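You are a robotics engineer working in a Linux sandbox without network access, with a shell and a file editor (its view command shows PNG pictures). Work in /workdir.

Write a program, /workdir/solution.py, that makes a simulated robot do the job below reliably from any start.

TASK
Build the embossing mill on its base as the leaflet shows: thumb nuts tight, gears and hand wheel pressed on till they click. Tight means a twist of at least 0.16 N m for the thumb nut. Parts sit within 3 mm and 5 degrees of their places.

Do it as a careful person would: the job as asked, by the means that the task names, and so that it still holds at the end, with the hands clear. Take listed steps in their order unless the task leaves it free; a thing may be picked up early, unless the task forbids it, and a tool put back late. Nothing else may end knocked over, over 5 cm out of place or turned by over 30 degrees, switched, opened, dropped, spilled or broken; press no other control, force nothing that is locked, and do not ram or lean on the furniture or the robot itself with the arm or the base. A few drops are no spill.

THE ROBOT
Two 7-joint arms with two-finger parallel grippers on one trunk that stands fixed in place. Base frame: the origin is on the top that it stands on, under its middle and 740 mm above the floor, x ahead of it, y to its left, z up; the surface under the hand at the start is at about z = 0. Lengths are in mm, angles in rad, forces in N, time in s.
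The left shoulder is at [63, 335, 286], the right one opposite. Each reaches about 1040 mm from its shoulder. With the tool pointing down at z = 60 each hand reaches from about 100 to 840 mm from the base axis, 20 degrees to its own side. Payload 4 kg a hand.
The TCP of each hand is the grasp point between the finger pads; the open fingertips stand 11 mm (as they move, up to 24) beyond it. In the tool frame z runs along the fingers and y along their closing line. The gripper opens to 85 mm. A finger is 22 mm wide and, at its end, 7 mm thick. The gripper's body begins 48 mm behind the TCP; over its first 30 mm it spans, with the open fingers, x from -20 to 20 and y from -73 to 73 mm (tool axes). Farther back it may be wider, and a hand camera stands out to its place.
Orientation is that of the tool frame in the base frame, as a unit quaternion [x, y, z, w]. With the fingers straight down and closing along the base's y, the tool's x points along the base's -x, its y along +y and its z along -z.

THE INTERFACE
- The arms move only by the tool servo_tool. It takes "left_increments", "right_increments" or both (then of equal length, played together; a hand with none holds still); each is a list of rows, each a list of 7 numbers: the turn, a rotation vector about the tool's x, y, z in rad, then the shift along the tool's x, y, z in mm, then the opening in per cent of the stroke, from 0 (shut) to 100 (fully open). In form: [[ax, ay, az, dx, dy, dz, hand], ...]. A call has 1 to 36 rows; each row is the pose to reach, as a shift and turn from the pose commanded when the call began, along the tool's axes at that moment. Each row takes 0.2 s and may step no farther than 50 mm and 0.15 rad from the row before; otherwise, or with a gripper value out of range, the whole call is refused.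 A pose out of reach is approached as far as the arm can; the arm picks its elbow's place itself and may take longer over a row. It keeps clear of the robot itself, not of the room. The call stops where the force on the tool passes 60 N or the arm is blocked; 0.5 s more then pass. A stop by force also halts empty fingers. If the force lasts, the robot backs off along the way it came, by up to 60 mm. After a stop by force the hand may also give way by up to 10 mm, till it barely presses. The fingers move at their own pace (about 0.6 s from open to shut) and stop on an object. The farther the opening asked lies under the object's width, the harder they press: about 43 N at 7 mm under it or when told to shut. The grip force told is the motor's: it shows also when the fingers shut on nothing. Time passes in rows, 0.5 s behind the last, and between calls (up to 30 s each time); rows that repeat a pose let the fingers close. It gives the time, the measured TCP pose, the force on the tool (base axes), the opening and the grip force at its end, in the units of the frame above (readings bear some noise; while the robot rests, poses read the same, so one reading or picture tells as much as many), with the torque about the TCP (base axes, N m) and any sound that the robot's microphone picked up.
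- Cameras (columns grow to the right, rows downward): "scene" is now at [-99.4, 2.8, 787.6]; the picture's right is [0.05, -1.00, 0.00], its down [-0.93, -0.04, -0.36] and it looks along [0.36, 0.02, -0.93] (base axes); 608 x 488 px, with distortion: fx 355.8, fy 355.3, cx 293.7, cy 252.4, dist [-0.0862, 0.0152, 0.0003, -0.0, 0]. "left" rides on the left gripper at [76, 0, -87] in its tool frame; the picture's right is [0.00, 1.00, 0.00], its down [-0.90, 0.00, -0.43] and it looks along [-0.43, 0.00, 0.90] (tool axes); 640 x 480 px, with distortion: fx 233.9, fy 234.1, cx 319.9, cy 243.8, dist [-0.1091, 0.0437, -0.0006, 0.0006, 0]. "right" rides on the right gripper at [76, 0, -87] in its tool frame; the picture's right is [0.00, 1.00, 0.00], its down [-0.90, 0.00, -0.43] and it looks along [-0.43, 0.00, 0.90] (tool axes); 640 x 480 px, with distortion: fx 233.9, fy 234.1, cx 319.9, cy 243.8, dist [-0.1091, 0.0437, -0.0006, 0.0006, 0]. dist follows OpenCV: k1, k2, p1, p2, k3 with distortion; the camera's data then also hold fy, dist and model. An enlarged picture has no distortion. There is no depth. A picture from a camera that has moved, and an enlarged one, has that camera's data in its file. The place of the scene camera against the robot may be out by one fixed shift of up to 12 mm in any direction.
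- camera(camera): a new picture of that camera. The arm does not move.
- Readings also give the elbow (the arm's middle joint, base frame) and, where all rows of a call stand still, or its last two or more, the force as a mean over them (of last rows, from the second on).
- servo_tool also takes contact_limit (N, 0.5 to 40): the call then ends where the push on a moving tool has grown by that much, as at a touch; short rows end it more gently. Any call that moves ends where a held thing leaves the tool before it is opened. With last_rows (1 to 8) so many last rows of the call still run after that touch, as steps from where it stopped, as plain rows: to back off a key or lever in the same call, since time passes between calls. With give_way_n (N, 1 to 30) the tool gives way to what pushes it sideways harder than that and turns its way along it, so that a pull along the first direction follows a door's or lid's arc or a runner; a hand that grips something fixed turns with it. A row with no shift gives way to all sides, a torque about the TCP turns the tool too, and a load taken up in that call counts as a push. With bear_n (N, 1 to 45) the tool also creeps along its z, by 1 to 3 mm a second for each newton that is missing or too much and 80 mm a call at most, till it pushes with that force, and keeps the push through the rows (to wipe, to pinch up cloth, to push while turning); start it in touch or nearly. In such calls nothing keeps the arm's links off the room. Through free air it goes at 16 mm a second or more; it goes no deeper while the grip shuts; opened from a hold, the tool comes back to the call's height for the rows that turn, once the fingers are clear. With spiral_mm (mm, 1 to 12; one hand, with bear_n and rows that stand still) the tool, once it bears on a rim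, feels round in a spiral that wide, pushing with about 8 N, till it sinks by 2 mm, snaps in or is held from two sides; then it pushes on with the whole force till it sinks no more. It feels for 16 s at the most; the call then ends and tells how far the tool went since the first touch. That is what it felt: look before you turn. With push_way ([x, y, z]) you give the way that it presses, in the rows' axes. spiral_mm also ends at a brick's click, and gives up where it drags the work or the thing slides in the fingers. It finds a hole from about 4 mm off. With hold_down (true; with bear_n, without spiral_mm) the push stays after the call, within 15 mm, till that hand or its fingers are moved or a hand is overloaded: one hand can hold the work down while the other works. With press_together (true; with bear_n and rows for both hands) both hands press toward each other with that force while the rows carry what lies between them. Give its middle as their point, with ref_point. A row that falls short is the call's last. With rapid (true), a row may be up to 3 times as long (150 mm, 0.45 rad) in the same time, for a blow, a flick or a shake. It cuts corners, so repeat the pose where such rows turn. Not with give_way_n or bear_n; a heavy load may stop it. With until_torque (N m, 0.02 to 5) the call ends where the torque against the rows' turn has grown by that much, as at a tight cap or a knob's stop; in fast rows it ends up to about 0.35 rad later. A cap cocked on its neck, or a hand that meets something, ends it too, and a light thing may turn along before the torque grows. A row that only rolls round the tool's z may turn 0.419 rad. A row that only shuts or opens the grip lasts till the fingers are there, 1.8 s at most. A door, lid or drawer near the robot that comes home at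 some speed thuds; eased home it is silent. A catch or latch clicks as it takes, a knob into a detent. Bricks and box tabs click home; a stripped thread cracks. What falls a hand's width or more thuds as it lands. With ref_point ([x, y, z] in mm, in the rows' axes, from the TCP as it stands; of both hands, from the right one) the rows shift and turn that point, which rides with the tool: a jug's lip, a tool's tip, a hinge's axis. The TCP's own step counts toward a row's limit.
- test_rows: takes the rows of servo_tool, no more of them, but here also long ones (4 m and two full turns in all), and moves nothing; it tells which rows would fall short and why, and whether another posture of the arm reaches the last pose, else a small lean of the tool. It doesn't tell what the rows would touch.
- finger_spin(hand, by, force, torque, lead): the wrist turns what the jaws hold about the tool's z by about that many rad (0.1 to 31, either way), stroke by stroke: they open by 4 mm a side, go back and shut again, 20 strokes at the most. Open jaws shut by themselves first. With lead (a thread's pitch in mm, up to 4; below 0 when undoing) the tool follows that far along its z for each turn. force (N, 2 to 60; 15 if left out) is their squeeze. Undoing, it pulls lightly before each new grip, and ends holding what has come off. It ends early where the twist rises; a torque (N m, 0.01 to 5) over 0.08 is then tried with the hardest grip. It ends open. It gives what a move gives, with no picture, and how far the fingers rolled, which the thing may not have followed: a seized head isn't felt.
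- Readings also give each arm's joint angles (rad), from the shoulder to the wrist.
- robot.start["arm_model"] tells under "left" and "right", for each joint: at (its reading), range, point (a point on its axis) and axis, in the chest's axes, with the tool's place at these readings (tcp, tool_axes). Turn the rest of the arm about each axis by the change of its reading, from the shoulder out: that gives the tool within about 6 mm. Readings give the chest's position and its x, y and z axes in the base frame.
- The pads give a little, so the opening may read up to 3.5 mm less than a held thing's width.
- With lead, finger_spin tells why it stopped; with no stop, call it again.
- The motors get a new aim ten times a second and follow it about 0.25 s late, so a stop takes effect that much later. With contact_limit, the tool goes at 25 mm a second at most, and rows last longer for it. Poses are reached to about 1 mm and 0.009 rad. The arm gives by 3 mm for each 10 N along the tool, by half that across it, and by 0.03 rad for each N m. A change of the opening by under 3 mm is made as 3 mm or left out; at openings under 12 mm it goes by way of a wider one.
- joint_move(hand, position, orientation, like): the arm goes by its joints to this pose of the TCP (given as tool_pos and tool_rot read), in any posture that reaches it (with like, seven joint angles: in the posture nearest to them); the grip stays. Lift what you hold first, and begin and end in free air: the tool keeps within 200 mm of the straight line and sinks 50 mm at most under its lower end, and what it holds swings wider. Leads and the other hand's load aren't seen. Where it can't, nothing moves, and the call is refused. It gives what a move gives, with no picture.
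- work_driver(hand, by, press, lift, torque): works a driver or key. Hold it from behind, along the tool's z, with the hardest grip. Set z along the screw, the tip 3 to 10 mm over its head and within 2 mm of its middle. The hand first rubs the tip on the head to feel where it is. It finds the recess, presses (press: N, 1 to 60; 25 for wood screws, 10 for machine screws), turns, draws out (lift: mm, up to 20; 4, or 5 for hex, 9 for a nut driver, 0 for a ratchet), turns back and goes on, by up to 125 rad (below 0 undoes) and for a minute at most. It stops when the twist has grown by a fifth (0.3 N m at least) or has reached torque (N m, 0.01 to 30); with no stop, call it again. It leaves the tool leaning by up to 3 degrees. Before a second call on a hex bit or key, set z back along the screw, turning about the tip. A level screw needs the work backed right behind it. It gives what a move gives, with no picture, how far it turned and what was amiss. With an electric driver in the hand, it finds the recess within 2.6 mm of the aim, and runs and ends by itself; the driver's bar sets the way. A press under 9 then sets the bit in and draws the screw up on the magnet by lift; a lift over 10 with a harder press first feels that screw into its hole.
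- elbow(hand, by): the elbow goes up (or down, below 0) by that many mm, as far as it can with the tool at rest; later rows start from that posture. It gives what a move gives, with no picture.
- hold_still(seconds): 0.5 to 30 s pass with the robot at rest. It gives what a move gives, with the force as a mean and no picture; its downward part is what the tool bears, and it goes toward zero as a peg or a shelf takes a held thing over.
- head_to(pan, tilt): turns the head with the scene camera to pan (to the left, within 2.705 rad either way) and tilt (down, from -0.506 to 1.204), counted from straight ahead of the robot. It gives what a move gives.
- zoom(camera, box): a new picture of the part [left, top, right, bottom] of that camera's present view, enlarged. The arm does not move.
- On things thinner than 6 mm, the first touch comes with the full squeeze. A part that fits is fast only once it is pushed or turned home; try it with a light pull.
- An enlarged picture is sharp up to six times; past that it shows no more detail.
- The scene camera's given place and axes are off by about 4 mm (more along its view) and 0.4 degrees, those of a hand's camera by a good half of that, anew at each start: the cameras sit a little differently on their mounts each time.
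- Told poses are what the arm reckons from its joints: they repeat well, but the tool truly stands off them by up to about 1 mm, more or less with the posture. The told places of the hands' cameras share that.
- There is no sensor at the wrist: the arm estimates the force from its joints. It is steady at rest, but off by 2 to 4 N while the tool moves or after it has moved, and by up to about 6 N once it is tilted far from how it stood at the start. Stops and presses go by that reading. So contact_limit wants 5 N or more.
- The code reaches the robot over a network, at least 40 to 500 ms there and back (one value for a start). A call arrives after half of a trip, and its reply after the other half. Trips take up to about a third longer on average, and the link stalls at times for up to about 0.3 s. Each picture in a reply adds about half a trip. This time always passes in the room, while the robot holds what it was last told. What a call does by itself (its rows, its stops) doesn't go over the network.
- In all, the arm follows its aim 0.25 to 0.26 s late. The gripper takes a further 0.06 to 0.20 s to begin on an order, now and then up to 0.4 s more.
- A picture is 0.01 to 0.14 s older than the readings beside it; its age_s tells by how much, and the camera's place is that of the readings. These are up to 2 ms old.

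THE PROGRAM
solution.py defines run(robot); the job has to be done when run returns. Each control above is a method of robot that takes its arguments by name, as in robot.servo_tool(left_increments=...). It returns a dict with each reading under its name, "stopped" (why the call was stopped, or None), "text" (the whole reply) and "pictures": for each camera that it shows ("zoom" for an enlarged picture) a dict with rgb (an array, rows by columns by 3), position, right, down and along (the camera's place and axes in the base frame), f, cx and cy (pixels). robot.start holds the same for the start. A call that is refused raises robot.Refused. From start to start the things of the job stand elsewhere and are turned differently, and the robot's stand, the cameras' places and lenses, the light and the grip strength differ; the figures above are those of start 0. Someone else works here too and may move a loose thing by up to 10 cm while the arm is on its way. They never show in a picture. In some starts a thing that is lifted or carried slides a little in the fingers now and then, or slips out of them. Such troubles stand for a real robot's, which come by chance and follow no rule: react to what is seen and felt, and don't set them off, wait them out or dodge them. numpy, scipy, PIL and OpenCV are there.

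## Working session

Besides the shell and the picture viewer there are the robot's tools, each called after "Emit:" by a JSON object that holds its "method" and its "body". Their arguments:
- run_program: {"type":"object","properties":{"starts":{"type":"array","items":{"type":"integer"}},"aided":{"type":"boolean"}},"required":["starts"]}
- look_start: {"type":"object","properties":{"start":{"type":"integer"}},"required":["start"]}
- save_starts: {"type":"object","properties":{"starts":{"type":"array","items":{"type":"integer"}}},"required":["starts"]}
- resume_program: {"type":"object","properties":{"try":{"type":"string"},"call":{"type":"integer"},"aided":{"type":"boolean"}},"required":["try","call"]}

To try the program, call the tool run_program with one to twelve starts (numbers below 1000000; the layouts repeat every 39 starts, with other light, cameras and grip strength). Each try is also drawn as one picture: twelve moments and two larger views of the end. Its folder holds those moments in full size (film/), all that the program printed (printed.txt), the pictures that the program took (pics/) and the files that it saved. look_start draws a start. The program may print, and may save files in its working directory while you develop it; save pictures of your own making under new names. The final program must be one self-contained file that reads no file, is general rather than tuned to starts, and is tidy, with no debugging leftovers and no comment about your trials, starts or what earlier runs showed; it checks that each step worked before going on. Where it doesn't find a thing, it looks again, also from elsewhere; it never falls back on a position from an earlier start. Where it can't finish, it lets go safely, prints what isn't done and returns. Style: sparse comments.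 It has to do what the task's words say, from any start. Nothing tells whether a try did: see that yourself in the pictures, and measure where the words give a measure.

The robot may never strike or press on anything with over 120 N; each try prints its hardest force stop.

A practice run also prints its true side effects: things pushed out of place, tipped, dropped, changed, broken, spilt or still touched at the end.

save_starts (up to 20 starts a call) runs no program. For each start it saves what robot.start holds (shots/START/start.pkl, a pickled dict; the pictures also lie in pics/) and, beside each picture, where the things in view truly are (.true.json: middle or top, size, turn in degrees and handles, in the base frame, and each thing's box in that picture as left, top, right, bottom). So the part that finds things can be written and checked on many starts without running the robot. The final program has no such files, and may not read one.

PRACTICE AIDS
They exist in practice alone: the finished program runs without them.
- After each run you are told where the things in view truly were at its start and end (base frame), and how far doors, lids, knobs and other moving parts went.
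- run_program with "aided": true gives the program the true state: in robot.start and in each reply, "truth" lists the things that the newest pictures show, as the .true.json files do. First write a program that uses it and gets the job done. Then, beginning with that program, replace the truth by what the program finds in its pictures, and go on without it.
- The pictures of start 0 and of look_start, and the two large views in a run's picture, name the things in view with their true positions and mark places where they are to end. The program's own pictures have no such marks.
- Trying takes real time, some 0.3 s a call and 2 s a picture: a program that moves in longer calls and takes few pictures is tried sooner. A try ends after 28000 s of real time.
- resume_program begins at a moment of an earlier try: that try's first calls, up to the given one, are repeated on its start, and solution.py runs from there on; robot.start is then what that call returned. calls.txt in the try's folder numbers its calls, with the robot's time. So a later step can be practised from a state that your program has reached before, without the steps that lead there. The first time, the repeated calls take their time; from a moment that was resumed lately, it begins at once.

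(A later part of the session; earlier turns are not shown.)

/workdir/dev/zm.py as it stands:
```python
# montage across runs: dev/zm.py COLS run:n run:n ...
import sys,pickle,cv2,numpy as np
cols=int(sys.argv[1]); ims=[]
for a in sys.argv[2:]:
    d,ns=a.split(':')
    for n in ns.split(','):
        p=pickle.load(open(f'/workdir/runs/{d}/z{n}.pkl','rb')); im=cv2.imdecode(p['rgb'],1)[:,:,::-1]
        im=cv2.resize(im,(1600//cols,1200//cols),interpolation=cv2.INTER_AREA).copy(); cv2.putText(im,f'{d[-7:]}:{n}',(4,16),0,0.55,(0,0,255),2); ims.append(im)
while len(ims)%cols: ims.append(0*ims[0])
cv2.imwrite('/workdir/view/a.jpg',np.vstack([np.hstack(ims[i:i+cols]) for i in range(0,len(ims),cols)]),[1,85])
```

```bash
cd /workdir; dev/l 037_start147 1 330 200 | grep -v '^ *$' | head -150; cat dev/hook.py; cat dev/load.py
```

```text
4 sv left 9 {} [610.8, 189.8, 607.2] gap 85.2 F [0.2, 1.2, 1.3]  
5 sv left 8 {} [523.8, 329.9, 794.6] gap 85.2 F [0.1, 0.7, 2.4]  
6 sv right 9 {} [327.3, -227.5, 294.2] gap 85.2 F [0.0, -0.3, 0.5]  
7 sv right 4 {} [286.9, -189.2, 275.3] gap 85.2 F [-0.3, 0.2, 1.1]  
9 sv right 10 {} [235.3, -174.8, 214.9] gap 85.2 F [-1.3, 0.0, 1.8]  
10 sv right 4 {} [225.2, -169.4, 205.5] gap 85.2 F [-0.7, -0.6, 0.1]  
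12 sv right 9 {} [269.1, -156.7, 225.3] gap 85.2 F [-2.4, -0.7, 1.8]  
13 sv right 6 {} [290.7, -152.8, 234.1] gap 85.2 F [-1.9, -0.5, 1.3]  
15 sv right 11 {} [319.2, -192.9, 204.1] gap 85.2 F [-2.8, -0.2, 1.4]  
16 sv right 3 {} [322.7, -196.9, 202.3] gap 85.2 F [-1.6, 0.6, -1.1]  
18 sv right 9 {} [550.1, -238.3, 506.6] gap 85.2 F [-0.4, -0.4, 0.7]  
19 sv right 9 {} [524.6, -329.1, 794.2] gap 85.2 F [-0.1, 0.7, 0.0]  
20 sv left 9 {} [560.3, 45.8, 557.4] gap 85.2 F [0.9, 0.1, 1.9]  
21 sv left 8 {} [387.4, -150.6, 347.0] gap 85.2 F [0.6, 1.0, 1.2]  
22 sv left 5 {} [294.8, -188.2, 271.3] gap 85.2 F [0.2, 1.0, 0.5]  
24 sv left 7 {} [295.3, -158.1, 222.3] gap 85.2 F [0.6, 0.5, 0.6]  
25 sv left 7 {} [318.8, -130.4, 202.5] gap 85.2 F [-0.2, -0.8, 0.6]  
27 sv left 7 {} [331.8, -177.9, 218.1] gap 85.2 F [0.9, 0.4, -0.4]  
28 sv left 8 {} [327.3, -200.4, 229.5] gap 85.2 F [-0.2, 1.4, 1.2]  
30 sv left 6 {} [305.4, -208.4, 212.4] gap 85.2 F [1.7, 2.2, 0.1]  
31 sv left 4 {} [291.9, -217.1, 203.0] gap 85.2 F [0.1, 1.9, 0.6]  
32 sv left 4 {} [282.4, -223.5, 199.9] gap 85.2 F [0.8, 1.6, 0.5]  
34 sv left 5 {} [442.7, -157.3, 325.2] gap 85.2 F [-0.2, 0.0, 0.6]  
35 sv left 6 {} [571.7, -4.9, 485.6] gap 85.2 F [0.3, 0.7, 1.0]  
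36 sv left 7 {} [590.7, 217.6, 680.9] gap 85.2 F [0.6, 1.7, 2.8]  
37 sv left 6 {} [524.7, 329.9, 794.6] gap 85.2 F [0.1, 0.9, 2.2]  
44 update 18 [('side cheek', 287.9, 232.8, 19.9, 64, 'r0t0', 1.8), ('pressure pad', 245.9, 56.2, 3.9, 91, 'r0t0', 1.79), ('pressure pad', 452.0, 184.2, 3.9, 55, 'r0t0', 1.79), ('black bearing', 172.8,
44 CKPT prepared call 44
44 mill [ 297.33 -190.17 0.08 0.01 0.04 0.01] bench [-348.93 -598.06 451.46 604.14] corr [([ 0.98, -2.2 , 2.46, -0.02, 0.12, -0.08]), ([ 2.59, -1.87, -1.16, -0.09, 0.1 , 0.2 ]), ([ -0.94, -11.61, 7.06
44 ===== 0 way
44 choose ('side cheek', 'right', 5.73, 'grasp', ([ 40.38, 0. , 47.66, -166.3 , -0. , 68.87]), 'tilt', 45, 'open', (36.0), 'rel', 0.0, 'RELOCATE') (14.0s)
45 sv right 1 {'cl': 40} [524.8, -329.1, 793.8] gap 36.5 F [0.1, 0.3, 0.0]  
46 sv right 12 {} [547.5, -160.2, 416.3] gap 36.5 F [-0.7, 0.4, 2.7]  
47 sv right 13 {} [331.3, -75.7, 166.3] gap 36.5 F [-2.2, -0.6, 1.5]  
48 sv right 3 {} [330.3, -76.5, 132.9] gap 36.5 F [-1.0, -0.4, 2.1]  
49 update 18 [('side cheek', 290.8, -79.6, 19.5, 6, 'r0t0', 1.77), ('black bearing', 350.9, 8.8, 8.6, 8, 'r0t0', 1.2)]
49 choose ('side cheek', 'right', 3.93, 'grasp', ([ 40.33, 0. , 47.7 , -166.35, 0. , 68.76]), 'tilt', 45, 'open', (36.0), 'rel', 0.0, 'RELOCATE') (6.7s)
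50 sv right 2 {} [331.2, -75.4, 72.0] gap 36.5 F [-1.6, -1.2, 1.7]  
51 sv right 1 {'cl': 9} [330.6, -75.3, 46.8] gap 36.5 F [-0.9, -1.0, 2.5]  
52 sv right 1 {'cl': 40} [330.6, -75.2, 47.1] gap 20.0 F [-1.0, -1.3, 2.9]  
53 sight_load 0.8 moved [-0.47 -1.25 -0.24] [ 0.08 -0.04 -0.14] at [-9.47 -1.25 47.85]
54 sv right 11 {} [190.4, -26.7, 77.1] gap 20.0 F [-1.2, -0.9, -0.3]  
55 sight_load 0.8 moved [-0.27 -0.1 -0.14] [ 0.02 -0. -0.05] at [-9.74 -1.36 47.71]
56 sv right 1 {} [191.6, -26.1, 56.6] gap 20.0 F [-1.5, -1.2, 0.0]  
57 sv right 6 {'cl': 6} [189.8, -26.3, 47.1] gap 20.0 F [-1.5, 0.0, 3.7]  
58 sv right 1 {'cl': 40} [190.0, -26.1, 46.0] gap 27.5 F [-1.5, -0.6, 2.0]  
59 sv right 3 {} [189.9, -26.6, 116.0] gap 27.5 F [-0.9, -0.3, 0.7]  
59 choose None (0.0s)
59 choose None (0.1s)
59 choose None (0.0s)
59 choose None (0.0s)
59 choose ('black bearing', 'left', 2.87, 'grasp', ([ -0. , -0. , 25.93, -0. , 179.99, 0. ]), 'tilt', 0, 'open', (36.0), 'rel', 0.0, 'RELOCATE') (1.5s)
60 sv right 10 {} [519.1, -79.0, 362.8] gap 27.5 F [-1.2, -1.1, 0.5]  
61 sv right 9 {} [568.3, -267.7, 691.3] gap 27.5 F [-0.2, -0.1, -0.2]  
62 sv right 5 {} [526.4, -327.8, 794.8] gap 27.5 F [-0.4, 0.5, 1.4]  
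63 sv left 1 {'cl': 40} [524.6, 330.0, 794.6] gap 36.5 F [0.6, 1.2, 2.3]  
64 sv left 7 {} [544.5, 116.9, 684.9] gap 36.5 F [0.7, 1.4, 2.7]  
65 sv left 6 {} [507.5, -37.2, 552.2] gap 36.5 F [0.6, 1.4, 1.7]  
66 sv left 5 {} [442.1, -130.4, 428.5] gap 36.5 F [0.7, 0.5, 1.4]  
67 sv left 4 {} [370.9, -177.5, 325.8] gap 36.5 F [0.8, 0.2, 1.0]  
68 sv left 4 {} [287.4, -196.4, 224.2] gap 36.5 F [0.6, 1.3, 0.9]  
69 sv left 7 {} [173.3, -179.8, 111.0] gap 36.5 F [0.7, 0.6, 0.1]  
70 update 18 [('black bearing', 172.8, -179.8, 9.0, 77, 'r0t0', 1.76)]
70 choose ('black bearing', 'left', 1.07, 'grasp', ([ -0.01, -0. , 25.81, -0. , 179.97, 0. ]), 'tilt', 0, 'open', (36.0), 'rel', 0.0, 'RELOCATE') (1.1s)
71 sv left 2 {} [173.4, -180.4, 49.9] gap 36.5 F [0.4, 1.5, -0.2]  
72 sv left 1 {'cl': 9} [172.5, -179.0, 25.4] gap 36.5 F [1.2, 1.3, 2.5]  
73 sv left 1 {'cl': 40} [172.8, -180.4, 25.7] gap 20.0 F [0.5, 1.2, 3.1]  
74 sight_load 0.78 moved [0.03 1.05 0.4 ] [-0.01 -1.05 0.2 ] at [ 0.03 1.05 17.21]
75 sv left 6 {} [203.1, -172.0, 196.8] gap 9.2 F [1.2, 1.7, 0.4]  STOP stopped in row 5 (left hand): the held thing left the tool 
75 PRINT the black bearing left the fingers; trying again
76 sv left 1 {'cl': 40} [202.6, -172.2, 197.0] gap 36.0 F [0.9, 1.8, 0.7]  
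77 sv left 2 {'cl': 20} [203.1, -171.6, 267.2] gap 36.0 F [1.4, 0.7, -1.5]  
78 sv left 1 {'cl': 40} [203.1, -171.5, 266.4] gap 85.2 F [1.4, 0.7, -1.5]  
79 sv left 3 {} [201.0, -173.0, 237.9] gap 85.2 F [-0.4, 1.5, 1.0]  
80 update 18 [('side cheek', 149.1, -25.3, 19.8, 0, 'r0t0', 1.63), ('thumb nut', 252.3, -314.5, 8.8, 0, 'r0t0', 1.62), ('hand wheel', 350.7, -342.1, 20.0, 36, 'r0t0', 1.6), ('black bearing', 199.8, -1
82 sv left 3 {} [246.0, -172.6, 237.2] gap 85.2 F [0.2, 0.5, 2.0]  
84 sv left 4 {} [178.8, -134.4, 238.2] gap 85.2 F [1.3, 1.1, 0.0]  
86 sv left 4 {} [178.0, -211.9, 237.8] gap 85.2 F [0.8, 2.0, 0.3]  
87 trace black bearing 4 [(199.7, -186.1, 9.3, 'r0t0', 1.55)] (23s)
87 choose None (6.8s)
87 choose None (0.0s)
87 choose None (0.0s)
87 choose None (3.9s)
87 choose None (0.0s)
87 choose None (0.0s)
87 choose None (0.3s)
87 CKPT p0 call 87
87 ===== 1 feed table
87 choose ('feed table', 'left', 3.25, 'grasp', ([ 0. , 0. , 55.63, 127.26, 127.26, -0.04]), 'tilt', 0, 'open', (70.0), 'rel', 0.0, ([50., 0., 14.])) (0.9s)
88 sv left 1 {'cl': 40} [178.0, -211.7, 237.9] gap 70.5 F [0.9, 1.9, 0.3]  
89 sv left 13 {} [614.4, 68.7, 203.3] gap 70.5 F [-0.2, 0.0, 0.9]  
90 sv left 6 {} [651.0, 142.9, 140.6] gap 70.5 F [0.8, 0.2, 2.9]  
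91 update 18 [('feed table', 651.0, 142.0, 27.2, 167, 'r0t0', 1.49)]
91 choose ('feed table', 'left', 2.05, 'grasp', ([ 0. , 0. , 55.64, 127.26, 127.26, -0.04]), 'tilt', 0, 'open', (70.0), 'rel', 0.0, ([50., 0., 14.])) (0.3s)
92 sv left 2 {} [651.9, 142.7, 80.7] gap 70.5 F [0.5, 0.9, 0.6]  
93 sv left 1 {'cl': 9} [650.3, 142.1, 54.5] gap 70.5 F [1.5, 0.6, 2.1]  
94 sv left 1 {'cl': 40} [650.4, 142.1, 55.0] gap 53.5 F [0.6, 2.0, 2.4]  
95 sight_load 0.74 moved [-0.78 0.1 -0.31] [-0.12 -0.01 0.09] at [-0.76 0.1 27.83]
96 sv left 10 {} [516.8, -68.5, 198.8] gap 53.5 F [0.8, 0.3, -1.4]  
97 sv left 9 {} [347.0, -191.1, 107.8] gap 53.5 F [0.2, 1.3, -0.6]  
98 sight_load 0.7 moved [-0.35 0.17 -0.4 ] [ 0.02 -0.67 0.09] at [-1.11 0.28 27.43]
99 sight_seat (([ 0.47, -0.25, 0.55, -0.06, -0.11, -0.04]), 'part', ([-1.24, 0.72, 38.29, 0.69, 0.33, -0.47])) (1.8s)
100 sv left 3 {} [348.3, -191.6, 94.4] gap 53.5 F [1.1, 0.7, -1.7]  
101 sv left 8 {'cl': 8} [347.8, -190.5, 70.6] gap 53.5 F [0.8, 0.7, 2.1]  
101 advance (True, (0.4, 4.5, 4, 8), 'part', ([-0.02, 0.72, 1.07, 0.04, -0.15, 0.02])) (3.2s)
101 advance (True, (0.4, 4.5, 45, 15), 'part', ([-0.02, 0.72, 1.07, 0.04, -0.15, 0.02])) (0.0s)
102 sv left 1 {'cl': 40} [347.8, -190.9, 70.7] gap 60.8 F [0.8, 1.2, 0.7]  
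103 sv left 2 {} [347.3, -191.2, 107.2] gap 60.8 F [0.4, 0.7, 1.0]  
104 offset ('feed table', 0.8, ([-0.53, 0.73, -1.36, 0.73, 0.09, 0.17])) (1.5s)
104 RESULT True
104 CKPT p1 call 104
104 ===== 2 feed table
104 choose ('feed table', 'left', 3.26, 'grasp', ([ 0. , -0. , 55.63, -127.27, 127.27, 0.03]), 'tilt', 0, 'open', (70.0), 'rel', 0.0, ([-50., 0., 14.])) (0.7s)
105 sv left 1 {'cl': 40} [347.2, -191.0, 106.7] gap 70.8 F [0.4, 0.6, 0.9]  
106 sv left 10 {} [463.2, 62.1, 141.9] gap 70.8 F [0.8, -1.0, 0.5]  
107 update 17 [('feed table', 464.0, 61.8, 27.7, 12, 'r0t0', 1.41)]
107 choose ('feed table', 'left', 2.04, 'grasp', ([ 0. , 0. , 55.63, 127.28, -127.28, 0.01]), 'tilt', 0, 'open', (70.0), 'rel', 0.0, ([-50., 0., 14.])) (0.6s)
108 sv left 2 {} [463.3, 62.3, 79.2] gap 70.8 F [-0.1, 0.4, 0.9]  
109 sv left 1 {'cl': 9} [464.2, 61.5, 56.3] gap 70.8 F [0.8, 1.2, 1.5]  
110 sv left 1 {'cl': 40} [464.1, 61.6, 56.2] gap 53.5 F [0.3, 1.1, 2.2]  
111 sight_load 0.71 moved [-0.75 0.69 0.86] [-0.05 -0.76 -0.09] at [-0.75 0.69 28.99]
112 sv left 7 {} [368.2, -100.1, 204.8] gap 53.5 F [0.1, 1.1, -0.5]  
113 sv left 6 {} [248.0, -190.9, 155.7] gap 53.5 F [1.3, 1.6, -0.9]  
114 sv left 3 {} [248.3, -190.9, 108.6] gap 53.5 F [0.7, 0.0, -1.1]  
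115 sight_load 0.73 moved [ 0.45 -0.03 -0.46] [0.05 0.16 0.17] at [-0.3 0.66 28.53]
116 sight_seat (([ 0.15, -0.39, 0.63, -0.01, 0.05, 0.05]), 'part', ([ 0. , -0.45, 37.83, -0.12, -0.02, 0.02])) (1.9s)
117 sv left 3 {} [249.0, -190.6, 96.0] gap 53.5 F [0.7, 1.7, 0.0]  
118 sv left 8 {'cl': 8} [248.2, -190.0, 70.7] gap 53.5 F [0.9, 0.6, -0.1]  
118 advance (True, (0.4, 4.5, 4, 8), 'part', ([-0.03, 0.61, -0.07, 0.04, -0.02, 0.02])) (3.1s)
118 advance (True, (0.4, 4.5, 45, 15), 'part', ([-0.03, 0.61, -0.07, 0.04, -0.02, 0.02])) (0.0s)
119 sv left 1 {'cl': 40} [248.3, -190.2, 71.0] gap 60.8 F [0.9, 0.6, 1.4]  
120 sv left 2 {} [248.0, -190.6, 109.7] gap 60.8 F [1.7, -0.6, -1.1]  
121 offset ('feed table', 0.81, ([ 0.01, 0.51, -0.66, 0.34, 0.09, 0.04])) (1.1s)
121 RESULT True
121 CKPT p2 call 121
121 ===== 3 side cheek
121 choose ('side cheek', 'left', 4.05, 'grasp', ([ -0.08, -0. , 53.61, 0. , 179.86, -0. ]), 'tilt', 0, 'open', (36.0), 'rel', 0.0, ([ 0., 70., 14.])) (4.3s)
122 sv left 1 {'cl': 40} [247.8, -190.2, 109.2] gap 35.5 F [1.7, -0.6, -1.1]  
123 sv left 6 {} [199.1, -122.7, 126.7] gap 35.5 F [0.6, 0.7, 1.6]  
124 sv left 9 {} [149.1, -25.5, 138.7] gap 35.5 F [0.4, 0.4, 0.2]  
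125 update 16 [('side cheek', 149.0, -26.0, 19.8, 1, 'r0t0', 1.76)]
125 choose ('side cheek', 'left', 2.68, 'grasp', ([ -0.01, -0. , 53.59, -0. , 179.98, 0. ]), 'tilt', 0, 'open', (36.0), 'rel', 0.0, ([ 0., 70., 14.])) (1.1s)
126 sv left 2 {} [149.3, -25.8, 70.3] gap 35.5 F [0.0, 1.0, 3.2]  
127 sv left 1 {'cl': 9} [147.9, -26.7, 54.0] gap 35.5 F [1.5, 1.5, 2.3]  
128 sv left 1 {'cl': 40} [148.1, -26.7, 54.2] gap 20.0 F [1.7, 1.4, 2.2]  
129 sight_load 0.8 moved [-0.56 -0.4 -0.04] [-0.04 0.35 0.17] at [-0.56 -0.4 33.55]
130 sv left 10 {} [297.5, -119.6, 215.8] gap 20.0 F [1.6, 1.2, 0.1]  
131 sight_load 0.9 moved [-0.26 -0.08 0.73] [-0.25 -0.36 0.18] at [-0.82 -0.48 34.28]
132 sight_seat (([-0.45, 0.37, 0.15, 0.17, 0.06, 0. ]), 'part', ([ 1.6 , 0.07, 147.29, -0.12, -0.55, 0.1 ])) (1.6s)
133 sv left 3 {} [295.7, -119.0, 202.6] gap 20.0 F [-0.6, 1.2, 0.7]  
# practice only: lets go of the part at a random point of some carries, to exercise the recovery
_proceed = Arm.proceed; _play = Arm.play; _RNG = np.random.default_rng(int(time.time() * 1000) % 2**31 + os.getpid())
def _proceed2(arm, poses, after):
    cfg = _CMD.get('cfg', {})
    if arm.load is not None and len(poses) > 3 and _CMD['drops'] < 1 and _CMD['step'] in cfg.get('dropsteps', range(21)) and _RNG.random() < cfg.get('drop', 0):
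        _CMD['drops'] += 1
        k = 1 + int(_RNG.random() ** cfg.get('early', 1.5) * (len(poses) - 3))
        if not _proceed(arm, poses[:k], poses[k:] + after): return False
        steps = [inv(arm.tool) @ T for T in poses[k:k + 2]]
        rows = [np.r_[rotvec(T), T[:3, 3], min(arm.gap + 14, 85) / 0.85] for T in steps]
        arm.link('servo_tool', **{f'{arm.side}_increments': rows + rows[-1:] * 2})
        log('PRINT', f'DROP {k}/{len(poses)}', carry(inv(arm.world.mill) @ arm.tool @ arm.held, arm.load.kind.shape.mid).round())
        return _play(arm, [], contact_limit=40)
    r = _proceed(arm, poses, after)
    if not r: log('PRINT', 'REPLAN', round(float(arm.chain.clearance(arm.q, arm.obstacles()))))
    return r
Arm.proceed = _proceed2
def _play2(arm, poses, *a, **o):
    poses = list(poses); q = arm.chain.follow(arm.q, poses)[0, -1] if len(poses) > 1 else None
    r = _play(arm, poses, *a, **o)
    if q is not None and r:
        off = norm(np.subtract(*arm.chain.fk(np.nan_to_num([q, arm.q]))[1][:, 3])); c = float(arm.chain.clearance(arm.q, arm.obstacles(), 0))
        if off > 25 or c < 5: log('PRINT' if c < 5 else '', 'ELBOW', f'off {off:.0f} in {len(poses)} rows, clear {c:.0f}', arm.q)
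    return r
Arm.play = _play2
import sys,pickle,glob,time,json
for f in sorted(glob.glob('/workdir/src/*.py')): exec(compile(open(f).read(),f,'exec'))
sys.path.insert(0,'/workdir/dev'); from mont import mont
np.set_printoptions(precision=2,suppress=True,linewidth=160)
def L(n,d='runs/007_start5'): return pickle.load(open(f'/workdir/{d}/{n}.pkl','rb'))
def draw(v,items,k=1.0,others=()):
    im=cv2.resize(v.image[:,:,::-1].astype(np.uint8),None,fx=k,fy=k,interpolation=cv2.INTER_CUBIC)
    for shape,T in items:
        e=shape.outline(carry(inv(T),v.eye)); W=carry(T,e[:,:3]); W=W[v.shows(W,others)]
        for u in v.project(W): cv2.circle(im,tuple((((u+.5)*k-.5)*8).astype(int)),6,(0,0,255) ,-1,cv2.LINE_AA,3)
    return im
def fakezoom(p,box=None):
    H,W=p['rgb'].shape[:2]; box=np.array(box if box is not None else (0,0,W,H),float)
    K=np.array([[p['f'],0,p['cx']],[0,p['fy'],p['cy']],[0,0,1]]); k=W/(box[2]-box[0])
    K2=np.array([[p['f']*k,0,(p['cx']-box[0])*k],[0,p['f']*k,(p['cy']-box[1])*k],[0,0,1]])
    m=cv2.initUndistortRectifyMap(K,np.array(p['dist']),None,K2,(W,int((box[3]-box[1])*k)),cv2.CV_32FC1)
    q={n:p[n] for n in('position','right','down','along')}; q.update(f=K2[0,0],cx=K2[0,2],cy=K2[1,2],rgb=cv2.remap(p['rgb'],*m,cv2.INTER_CUBIC))
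    return q
PAL=dict(wood=(60,110,160),plate=(200,255,255),bench=(200,150,100),white=(255,255,255),grey=(150,150,150),steel=(120,120,120),black=(0,0,0),green=(0,200,0),red=(0,0,255),brass=(0,120,160),yellow=(0,255,255),blue=(255,0,0),pink=(255,0,255))
def classes(c):
    n=list(c.fits)[:-1]; i=np.argmax([c.fits[k] for k in n],0); return np.array([PAL[k] for k in n],np.uint8)[i]

_OFFLINE=1
exec(open('/workdir/dev/harness.py').read())
class _R:
    start={}
    class Refused(Exception): pass
_ROBOT[0]=_R()
def rundir(s): return s if '/' in str(s) else sorted(glob.glob(f'/workdir/runs/*_start{s}'))[-1]
def zpic(d,n):
    p=pickle.load(open(f'{rundir(d)}/z{n}.pkl','rb')); p['rgb']=cv2.imdecode(p['rgb'],1); return p
def zview(job,d,n,cam,mill=True):
    p=zpic(d,n); job.link.readings.update(p['readings']); w=job.world
    c=job.head if cam=='scene' else [a for a in job.arms if a.side==cam][0].camera
    return View(p,c.correction,w.mast+[b for a in job.arms for b in a.bodies()]+(w.furniture+w.built)*mill)
def wview(d,n,cam,ck='prepared'):
    """job with the world as it was before the update that followed call n, and that view"""
    d='runs/'+d; job=restore(f'{d}/{ck}.ck'); w,near,reach,a=_U(open(f'{d}/w{n}.ck','rb')).load(); job.world=w
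    for t in w.things:
        if t.seat is not None: t.seat = [x for _, S in STEPS for x in S if np.allclose(x[:3, 3], t.seat[:3, 3])][0]
    for x in job.arms: x.world=w
    return job,zview(job,d,n,cam),near,reach
```

```bash
cd /workdir; dev/l 037_start147 78 88 400 | grep -v ' sv ' ; dev/l 037_start147 240 330 260 | head -120; cat src/30_parts.py
```

```text
80 update 18 [('side cheek', 149.1, -25.3, 19.8, 0, 'r0t0', 1.63), ('thumb nut', 252.3, -314.5, 8.8, 0, 'r0t0', 1.62), ('hand wheel', 350.7, -342.1, 20.0, 36, 'r0t0', 1.6), ('black bearing', 199.8, -186.6, 9.1, 91, 'r0t0', 1.52), ('black bearing', 352.0, 7.5, 9.0, -172, 'r0t0', 1.43), ('pressure pad', 246.0, 56.2, 4.0, 91, 'r0t0', 1.41), ('plain roller', 428.6, -203.5, 21.6, -3, 'r0t0', 1.1)]
87 trace black bearing 4 [(199.7, -186.1, 9.3, 'r0t0', 1.55)] (23s)
87 choose None (6.8s)
87 choose None (0.0s)
87 choose None (0.0s)
87 choose None (3.9s)
87 choose None (0.0s)
87 choose None (0.0s)
87 choose None (0.3s)
87 CKPT p0 call 87
87 ===== 1 feed table
87 choose ('feed table', 'left', 3.25, 'grasp', ([ 0. , 0. , 55.63, 127.26, 127.26, -0.04]), 'tilt', 0, 'open', (70.0), 'rel', 0.0, ([50., 0., 14.])) (0.9s)
240 sv right 1 {'cl': 15} [296.6, -119.9, 137.9] gap 20.0 F [0.1, 0.3, 1.7]  
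240 advance (True, ((10.262681083101347), 14.5, 45, 15), 'part', ([-0.67, 0.18, 11.19, -0.18, 0.19, -0.09])) (3.0s)
241 sv right 1 {'cl': 40} [296.7, -119.9, 138.2] gap 27.2 F [0.1, 0.2, 2.0]  
242 sv right 3 {} [297.0, -120.0, 194.7] gap 27.2 F [-0.2, -1.2, 0.3]  
243 offset ('black bearing', 0.92, ([-0.23, 0.05, -1.46, -0.21, 0.4 , -0.47])) (1.3s)
243 RESULT True
243 CKPT p9 call 243
243 ===== 10 black bearing
243 choose None (6.1s)
244 sv right 1 {'cl': 40} [296.8, -120.0, 194.5] gap 85.2 F [-0.3, -1.1, 0.4]  
245 sv right 11 {} [199.1, -184.1, 233.4] gap 85.2 F [-0.6, -0.2, 0.3]  
246 update 10 [('black bearing', 199.5, -185.7, 8.8, -89, 'r0t0', 1.58), ('thumb nut', 252.7, -313.5, 8.9, 0, 'r0t0', 1.57), ('hand wheel', 351.0, -341.2, 20.1, 34, 'r0t0', 1.56), ('yellow gear', 262.9, -396.9, 6.0, 15, 'r0t0', 0.86)]
248 sv right 3 {} [244.3, -185.0, 232.9] gap 85.2 F [-1.6, 0.3, 0.4]  
250 sv right 4 {} [176.3, -144.8, 233.8] gap 85.2 F [0.3, -1.6, 0.3]  
252 sv right 4 {} [176.7, -223.1, 232.8] gap 85.2 F [0.5, 1.7, 0.6]  
253 trace black bearing 4 [(199.4, -185.5, 8.8, 'r0t0', 1.68)] (26s)
253 choose None (12.7s)
253 PRINT SHOVE [ 199.36 -185.5 8.85]
254 sv right 11 {} [479.7, -213.4, 571.7] gap 85.2 F [0.1, -0.4, 0.0]  
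255 sv right 8 {} [525.0, -329.4, 794.1] gap 85.2 F [-0.5, 0.0, -0.3]  
256 sv left 1 {'cl': 40} [525.7, 328.9, 795.2] gap 0.0 F [1.4, 0.1, 1.5]  
257 sv left 9 {} [560.3, 81.7, 521.2] gap 0.0 F [0.1, 1.0, 2.3]  
258 sv left 7 {} [416.3, -82.7, 323.5] gap 0.0 F [1.3, 1.3, 1.7]  
259 sv left 5 {} [258.2, -130.7, 198.3] gap 0.0 F [1.1, 1.6, 1.2]  
260 sv left 5 {} [187.6, -126.6, 114.5] gap 0.0 F [0.8, 2.5, 2.2]  
261 sv left 2 {'cl': 9} [188.1, -127.8, 30.2] gap 0.0 F [0.2, 0.6, 2.0]  
262 sv left 2 {'cl': 15} [187.1, -174.1, 30.0] gap 0.0 F [0.6, 2.4, 1.1]  
263 sv left 3 {} [187.1, -169.8, 113.9] gap 0.0 F [1.1, 0.2, 0.1]  
264 sv left 1 {'cl': 40} [187.1, -169.8, 114.0] gap 84.8 F [1.2, 0.1, 0.1]  
265 sv left 6 {} [218.1, -136.1, 133.2] gap 84.8 F [2.1, 2.3, 1.0]  
266 sv left 8 {} [198.8, -233.6, 231.0] gap 84.8 F [1.6, 1.9, -0.6]  
267 update 9 [('yellow gear', 262.5, -396.0, 6.2, 12, 'r0t0', 1.65), ('thumb nut', 252.3, -314.2, 9.0, 0, 'r0t0', 1.63), ('hand wheel', 350.7, -342.0, 20.1, 37, 'r0t0', 1.59), ('black bearing', 207.6, -227.6, 9.0, -90, 'r0t0', 1.01)]
269 sv left 3 {} [243.3, -233.1, 231.0] gap 85.2 F [-0.7, 1.5, 0.1]  
271 sv left 4 {} [176.4, -194.7, 231.3] gap 84.8 F [0.9, 1.8, 0.9]  
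273 sv left 3 {} [221.0, -194.8, 230.9] gap 84.8 F [-0.9, 2.0, 0.2]  
274 trace black bearing 4 [(206.3, -228.0, 11.6, 'r0t17', 1.25)] (18s)
274 choose None (3.7s)
274 PRINT SHOVE [ 206.26 -228.01 11.63]
275 sv left 8 {} [210.6, -216.3, 229.7] gap 85.2 F [1.6, 1.2, 0.2]  
276 sv left 5 {} [204.6, -227.8, 233.8] gap 85.2 F [1.2, 1.6, 0.1]  
277 update 9 [('hand wheel', 350.6, -342.3, 20.0, -90, 'r0t0', 1.64), ('thumb nut', 252.2, -314.7, 8.9, 0, 'r0t0', 1.61), ('yellow gear', 262.5, -396.7, 6.0, 12, 'r0t0', 1.56), ('black bearing', 203.6, -228.6, 9.9, -85, 'r0t0', 1.12)]
279 sv left 3 {} [250.4, -227.6, 233.3] gap 84.8 F [0.4, 0.5, 0.7]  
281 sv left 4 {} [181.6, -189.0, 234.0] gap 84.8 F [0.9, 1.1, 0.3]  
283 sv left 3 {} [227.4, -188.7, 233.2] gap 84.8 F [0.2, 0.9, -0.2]  
284 trace black bearing 4 [(204.7, -228.2, 8.5, 'r0t0', 1.31)] (16s)
284 PRINT no hand can take the black bearing; trying again
284 choose None (6.5s)
285 sv left 8 {} [153.8, -184.4, 221.2] gap 84.8 F [0.8, 0.2, -0.6]  
286 update 11 [('thumb nut', 192.5, -457.9, 9.0, 0, 'r0t0', 1.62), ('thumb nut', 252.6, -314.6, 8.9, 0, 'r0t0', 1.6), ('hand wheel', 350.6, -342.4, 20.0, 76, 'r0t0', 1.46), ('yellow gear', 262.8, -397.1, 6.0, 13, 'r0t0', 1.39), ('black bearing', 204.8, -228.3,
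288 sv left 3 {} [199.4, -185.0, 220.3] gap 85.2 F [-1.1, 0.7, 0.3]  
290 sv left 4 {} [131.3, -145.3, 222.1] gap 84.8 F [1.2, 0.5, 0.6]  
292 sv left 3 {} [175.8, -144.9, 220.5] gap 85.2 F [-0.2, 1.1, 1.7]  
293 trace black bearing 4 [(204.8, -228.1, 9.0, 'r0t1', 1.28)] (13s)
293 choose None (5.7s)
293 PRINT SHOVE [ 204.76 -228.12 8.98]
294 sv left 8 {} [182.9, -104.3, 192.1] gap 84.8 F [0.4, -0.6, 2.5]  
295 update 11 [('yellow gear', 262.0, -396.9, 6.1, 9, 'r0t0', 1.34), ('thumb nut', 192.4, -452.5, 9.0, 0, 'r0t0', 1.32), ('black bearing', 204.4, -227.8, 8.9, 95, 'r0t0', 1.32)]
297 sv left 3 {} [228.5, -104.1, 191.6] gap 85.2 F [0.0, 0.2, 2.6]  
299 sv left 4 {} [160.6, -65.3, 192.5] gap 84.8 F [0.5, -1.0, 1.7]  
301 sv left 4 {} [160.0, -143.3, 192.1] gap 85.2 F [0.1, 0.8, -0.7]  
302 trace black bearing 4 [(204.6, -229.4, 8.0, 'r0t0', 1.35)] (14s)
302 PRINT no hand can take the black bearing; trying again
302 choose None (6.6s)
303 sv left 9 {} [269.6, -194.4, 200.0] gap 85.2 F [0.4, 1.4, 0.1]  
304 sv left 5 {} [203.3, -228.9, 230.2] gap 85.2 F [1.7, 0.6, -0.1]  
305 update 10 [('hand wheel', 350.3, -342.1, 20.0, -104, 'r0t0', 1.64), ('thumb nut', 192.2, -458.9, 8.9, 0, 'r0t0', 1.64), ('thumb nut', 251.8, -314.7, 8.9, 0, 'r0t0', 1.57), ('yellow gear', 262.0, -396.7, 6.1, 12, 'r0t0', 1.56), ('black bearing', 206.0, -228
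307 sv left 3 {} [248.3, -228.2, 229.6] gap 85.2 F [-0.2, 1.7, 0.4]  
309 sv left 4 {} [180.6, -190.6, 230.8] gap 85.2 F [0.8, 0.7, -0.1]  
311 sv left 3 {} [226.1, -189.6, 229.8] gap 85.2 F [-0.6, 1.2, 0.0]  
312 trace black bearing 4 [(204.4, -228.3, 8.3, 'r0t0', 1.27)] (13s)
312 choose None (5.7s)
312 PRINT SHOVE [ 204.44 -228.32 8.28]
313 sv left 7 {} [207.7, -205.2, 213.4] gap 85.2 F [1.4, 2.8, -0.1]  
314 sv left 6 {} [203.9, -229.4, 229.7] gap 85.2 F [1.1, 1.3, -0.9]  
315 update 10 [('yellow gear', 262.4, -396.1, 6.2, 12, 'r0t0', 1.64), ('thumb nut', 252.2, -314.3, 8.9, 0, 'r0t0', 1.61), ('hand wheel', 350.5, -342.0, 20.1, 37, 'r0t0', 1.59), ('black bearing', 204.3, -228.0, 8.9, 94, 'r0t0', 1.33)]
317 sv left 3 {} [249.3, -229.5, 229.2] gap 85.2 F [0.9, 1.0, 0.0]  
319 sv left 4 {} [181.0, -190.3, 230.1] gap 85.2 F [1.6, 0.2, 0.1]  
321 sv left 3 {} [226.4, -190.7, 229.5] gap 85.2 F [-0.2, 0.8, -0.8]  
322 trace black bearing 4 [(204.4, -227.9, 9.7, 'r0t3', 1.31)] (19s)
322 PRINT no hand can take the black bearing; trying again
322 choose None (5.2s)
323 sv left 6 {} [215.5, -207.5, 223.5] gap 84.8 F [0.3, 1.1, 0.4]  
324 sv left 7 {} [205.9, -228.9, 232.0] gap 84.8 F [0.0, 0.9, 0.0]  
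325 update 10 [('yellow gear', 262.4, -396.4, 6.1, 12, 'r0t0', 1.66), ('hand wheel', 350.3, -342.2, 20.3, 37, 'r0t0', 1.62), ('thumb nut', 252.1, -314.4, 8.9, 0, 'r0t0', 1.6), ('black bearing', 204.2, -228.1, 8.9, -86, 'r0t0', 1.43)]
327 sv left 3 {} [250.2, -228.7, 231.6] gap 85.2 F [0.0, 1.3, -0.6]  
329 sv left 4 {} [183.7, -189.5, 232.2] gap 84.8 F [2.5, 0.3, 0.1]  


# ---------------------------------------------------------------- the kit
# Mill frame: origin under the middle of the base, x along the feed, y along the rollers, the gears at -y.

PLATE, POST_TOP, PEG_TOP, LOWER_AXIS, UPPER_AXIS, TOOTH = 14.0, 144.0, 34.0, 54.0, 94.0, 2 * pi / 22
THREAD, PITCH, TWIST, CRADLE_HEIGHT = 8.0, 1.25, 0.24, 6.0
POSTS = [(x, y) for y in (70, -70) for x in (30, -30)]
TRIANGLE = np.array([[0, -94, PLATE], [8, -85, PLATE], [-8, -85, PLATE]])
HALF_TURN = [np.eye(4), turn(Z * pi)]


def rolls(axis, n):
    return [turn(axis * 2 * pi * k / n) for k in range(n)]


class Pinch:
    """Two opposite faces, or lines, that the pads can take: their middle, closing axis, width and extent."""

    def __init__(self, middle, axis, width, half, pose=np.eye(4)):
        grid = np.stack(np.meshgrid(*[spaced(-h, h, 1.5) for h in half]), -1).reshape(-1, 3)
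        self.points, self.axis, self.width = carry(pose, grid + middle), pose[:3, :3] @ axis, width


def box_pinches(solid):
    return [Pinch(solid.mid, axis, 2 * solid.half @ axis, solid.half * (1 - axis)) for axis in np.eye(3) if solid.half @ axis < 36]


def disc_pinches(radius, z, flat, collar=0.0):
    across = [Pinch(Z * np.mean(z), Y, 2 * radius, (flat, 0, np.ptp(z) / 2), T) for T in rolls(Z, 24)[:12]]
    return across + [Pinch(Z * (np.mean(z) - collar / 2), Z, np.ptp(z) + collar, (0.7 * radius, 0.7 * radius, 0))]


class Kind:
    """A sort of part. twins: turns that leave it as good on its seat; rests: how it can lie: the usual way,
    a quarter turn from it, the others; span: the turn after which it looks the same lying the usual way;
    entry: its way out of the seat until it is free; drop: how far above the seat it may be let go;
    bare: how far the fingertips should stay above its underside; levels: the heights it lies at, the usual one first."""

    def __init__(self, name, colour, shape, pinches=(), twins=HALF_TURN, rests=(), span=pi, entry=0.0, drop=0.0, trim='steel',
                 lookalikes=HALF_TURN[:1], bare=1.5, levels=(0,), mark=None):
        self.name, self.colour, self.trim, self.shape, self.pinches = name, colour, trim, shape, pinches
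        self.twins, self.span, self.entry, self.drop, self.lookalikes, self.bare = twins, span, entry, drop, lookalikes, bare
        self.round, self.detail, self.levels, self.mark, self.rests = len(twins) > 20, shape, levels, mark, []
        for vector in [0 * Z, *rests]:
            T = turn(vector) @ shift(-shape.mid)
            self.rests.append(shift(0, 0, -carry(T, shape.corners)[:, 2].min()) @ T)

    def rest_of(self, pose):
        return int(np.argmax([max((rest @ T)[2, :3] @ pose[2, :3] for T in self.twins) for rest in self.rests]))

    def righted(self, pose):
        """A roller looks the same however it is rolled, so its pose is told with z upward."""
        return pose @ turn(Y * np.arctan2(pose[2, 0], pose[2, 2])) if self.shape.solids[0].axis == 1 else pose

    def laid(self, rest):
        """The poses in this rest that differ by more than a turn about the vertical."""
        return list({tuple(np.round((self.rests[rest] @ T)[2, :3], 2) + 0): self.rests[rest] @ T for T in self.twins}.values())

    def height(self, pose):
        return max(carry(pose, s.corners())[:, 2].max() for s in self.shape.solids if s.painted)


class Groove:
    """What tells a bar's top from its other faces."""
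    axis = Z

    def __init__(self, body, cuts, lips):
        self.shape = Shape([Solid(*zip(body.lo, body.hi), edged=False)], cuts, lips)
        self.mistakes = np.array([shift(body.mid) @ T @ shift(-body.mid) for T in rolls(X, 4 if np.ptp(body.half[1:]) < 3 else 2)])

    def shown(self, view, pose):
        """Above zero where its edges show, below where they are missing."""
        *_, clear, offset, scale = find_edges(view, self.shape, pose, 1.5)
        sideways = norm(np.cross(pose[:3, 0], unit(pose[:3, 3] - view.eye)))
        return (np.sqrt(clear) * np.exp(-(offset / max(scale, 1.3)) ** 2) - 0.52).sum() * min(sideways / 0.5, scale / 2, 1) ** 2


class Stub:
    """What tells a roller's ends apart."""
    axis, mistakes = Y, np.array(HALF_TURN)

    def __init__(self, end):
        self.end, self.body, self.stubless = end, Shape([axle(16.3, 59)]), Shape([axle(16.3, 59), axle(6, 83)])

    def shown(self, view, pose):
        """Above zero where its place has the journal's colour, below where it has that of the background."""
        eye, along, colours = carry(inv(pose), view.eye), spaced(85, self.end + 1, 1.5), []
        for ys, offsets, rest in ((along, (-2, 0, 2), self.stubless), (along, (-12, -9, 9, 12), self.stubless), (range(67, 82), (-3, 0, 3), self.body)):
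            points = (np.outer(ys, -Y)[:, None] + np.outer(offsets, unit(np.cross(Y, eye)))).reshape(-1, 3)
            points = carry(pose, points[~rest.hides(1.5 * points - 0.5 * eye, eye, 0.5)])
            points = points[view.shows(points)]
            if len(points) < 4:
                return 0.0
            colours.append(np.median(shades(view.sample(view.project(points)[None])[0]), 0) / (0.5, 0.04, 0.04))
        stub, beside, journal = colours
        return norm(stub - beside) - norm(stub - journal)


def bar(name, colour, height, grooves, flips, **more):
    body = Solid(42, 10, (0, height))
    cuts = [rod(4.7, (0, height), x) for x in (-30, 30)] + [axle(6.3, 10, z) for z in grooves]
    lips = [segment((x, -10, z), (x, 10, z), 2, 1.5) for x in (-6.3, 6.3) for z in grooves]
    twins = HALF_TURN + [shift(0, 0, height) @ turn(X * pi) @ T for T in HALF_TURN if flips]
    rests = [Y * pi / 2, X * pi / 2] + [X * pi] * (not flips)
    return Kind(name, colour, Shape([body], cuts, lips), box_pinches(body), twins, rests, mark=None if flips else Groove(body, cuts[2:], lips), **more)


def roller(name, colour, end, **more):
    ends = [axle(6, (59, 83), painted=False), axle(6, (-83, -59), painted=False), axle(4.5, (-end, -83), painted=False)]
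    leans = [turn(Y * a) for a in (0, 0.17, -0.17, 0.34, -0.34)]
    pinches = [Pinch(0 * X, X, 31.2, (0, 45, 0), T) for T in leans]
    return Kind(name, colour, Shape([axle(16.3, 59)] + ends), pinches, leans, span=2 * pi, lookalikes=HALF_TURN,
                levels=(CRADLE_HEIGHT - 0.6, -0.6), mark=Stub(end), **more)


def gear(name, colour, entry):
    angles = (np.arange(22)[:, None] * TOOTH + [-0.09, -0.035, 0.035, 0.09]).ravel()
    rim = np.tile([18, 21.5, 21.5, 18], 22)[:, None] * np.c_[np.cos(angles), np.sin(angles), 0 * angles]
    shape = Shape([rod(21.3, (0, 12), edged=False)], [rod(4.9, (0, 12))], [polygon(rim + Z * z, 2) for z in (0, 12)])
    return Kind(name, colour, shape, disc_pinches(20.2, (0, 12), 4.5), rolls(Z, 22), [X * pi / 2], TOOTH, entry, lookalikes=rolls(Z, 44)[:2])


def base_shape():
    solids = [Solid(79.6, 94.6, (0, PLATE))]
    for x, y in POSTS:
        a, b = np.sign([x, y])
        solids += [rod(4, (PLATE, POST_TOP - 2), x, y, painted=False), rod(2.9, (POST_TOP - 2, POST_TOP), x, y, painted=False),
                   rod(4, (PLATE, PEG_TOP - 3), 50 * a, 36 * b, painted=False), rod(5, (PLATE, 16), 68 * a, 83 * b, painted=False)]
    return Shape(solids, step=3)


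TABLE_TOP, TABLE_FOOT, HANDLE = Solid(27, 57, (48, 55)), Solid(14, 48, (0, 24)), Solid(8, 25, (8, 32), painted=False)
BASE = Kind('base', 'plate', base_shape())
LEAFLET = Shape([Solid((-8, 25), 211, (0, 297), edged=False), Solid((25, 110), 150, (50, 200), edged=False)])
FEED_TABLE = Kind('feed table', 'grey', Shape([TABLE_TOP, Solid(6, 48, (24, 48)), TABLE_FOOT], step=3),
                  [box_pinches(TABLE_TOP)[0], box_pinches(TABLE_FOOT)[0], Pinch(27.5 * Z, Z, 55, (14, 28, 0))],
                  rests=[X * np.arctan(48 / 9), Y * np.arctan(48 / 13), X * pi], entry=PEG_TOP - PLATE, drop=2)
FEED_TABLE.detail = Shape([TABLE_TOP], lines=[segment((-22, y, 55), (22, y, 55), 7) for y in range(-50, 51, 10)], step=2.5)
CHEEK = bar('side cheek', 'green', 40, [40], False, entry=POST_TOP - PLATE, drop=8)
WHITE_BEARING = bar('white bearing', 'white', 40, [0, 40], True, entry=POST_TOP - 54, drop=4)
BLACK_BEARING = bar('black bearing', 'black', 18, [0], False, entry=POST_TOP - 94, drop=12)
PAD = bar('pressure pad', 'red', 8, [], True, entry=POST_TOP - 112, drop=4)
PLAIN_ROLLER = roller('plain roller', 'steel', 113, entry=22, drop=22)
PATTERNED_ROLLER = roller('patterned roller', 'brass', 95, entry=16, drop=3)
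BRIDGE = Kind('top bridge', 'green', Shape([Solid(42, 82, (0, 8)), HANDLE], [rod(4.7, (0, 8), x, y) for x, y in POSTS], step=3),
              box_pinches(HANDLE)[:1], entry=POST_TOP - 120, drop=2, trim='black')
NUT = Kind('thumb nut', 'brass', Shape([rod(12.8, (6, 18)), rod(8.2, (0, 6))], [rod(4.35, (0, 18))]),
           disc_pinches(12.8, (6, 18), 2, 6), rolls(Z, 24), [X * pi / 2, X * pi], span=0.01, entry=POST_TOP - 128, bare=4.5)
YELLOW_GEAR, BLUE_GEAR = gear('yellow gear', 'yellow', 12), gear('blue gear', 'blue', 30)
WHEEL = Kind('hand wheel', 'pink', Shape([rod(28, (4, 18)), rod(9, (0, 4)), rod(3.7, (18, 24), 19, edged=False, painted=False),
                                          rod(6.8, (24, 40), 19, painted=False)], [rod(4.9, (0, 18))]),
             disc_pinches(28, (4, 18), 3), rolls(Z, 24), [Y * pi / 2, Y * (pi + 0.5)], span=2 * pi, entry=18, trim='black')


def on_shaft(y, z):
    return shift(0, y, z) @ turn(X * pi / 2)


STEPS = [
    (FEED_TABLE, [shift(x, 0, PLATE) for x in (50, -50)]),
    (CHEEK, [shift(0, y, PLATE) for y in (70, -70)]),
    (PLAIN_ROLLER, [shift(0, 0, LOWER_AXIS)]),
    (WHITE_BEARING, [shift(0, y, 54) for y in (70, -70)]),
    (PATTERNED_ROLLER, [shift(0, 0, UPPER_AXIS)]),
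    (BLACK_BEARING, [shift(0, y, 94) for y in (70, -70)]),
    (PAD, [shift(0, y, 112) for y in (70, -70)]),
    (BRIDGE, [shift(0, 0, 120)]),
    (NUT, [shift(x, y, 128) for x, y in POSTS]),
    (YELLOW_GEAR, [on_shaft(-83, UPPER_AXIS) @ turn(Z * TOOTH / 2)]),
    (BLUE_GEAR, [on_shaft(-83, LOWER_AXIS)]),
    (WHEEL, [on_shaft(-95, LOWER_AXIS)]),
]
CRADLE = Shape([Solid(54, 52, (0, CRADLE_HEIGHT), edged=False)] +
               [Solid((x - 4, x + 4), (y - 6, y + 6), (0, 9), edged=False) for x in (-52, -20, 20, 52) for y in (-40, 40)])
```

```bash
cd /workdir; python3 dev/zm.py 2 037_start147:70,74,80,85
```

```text
(no output)
```

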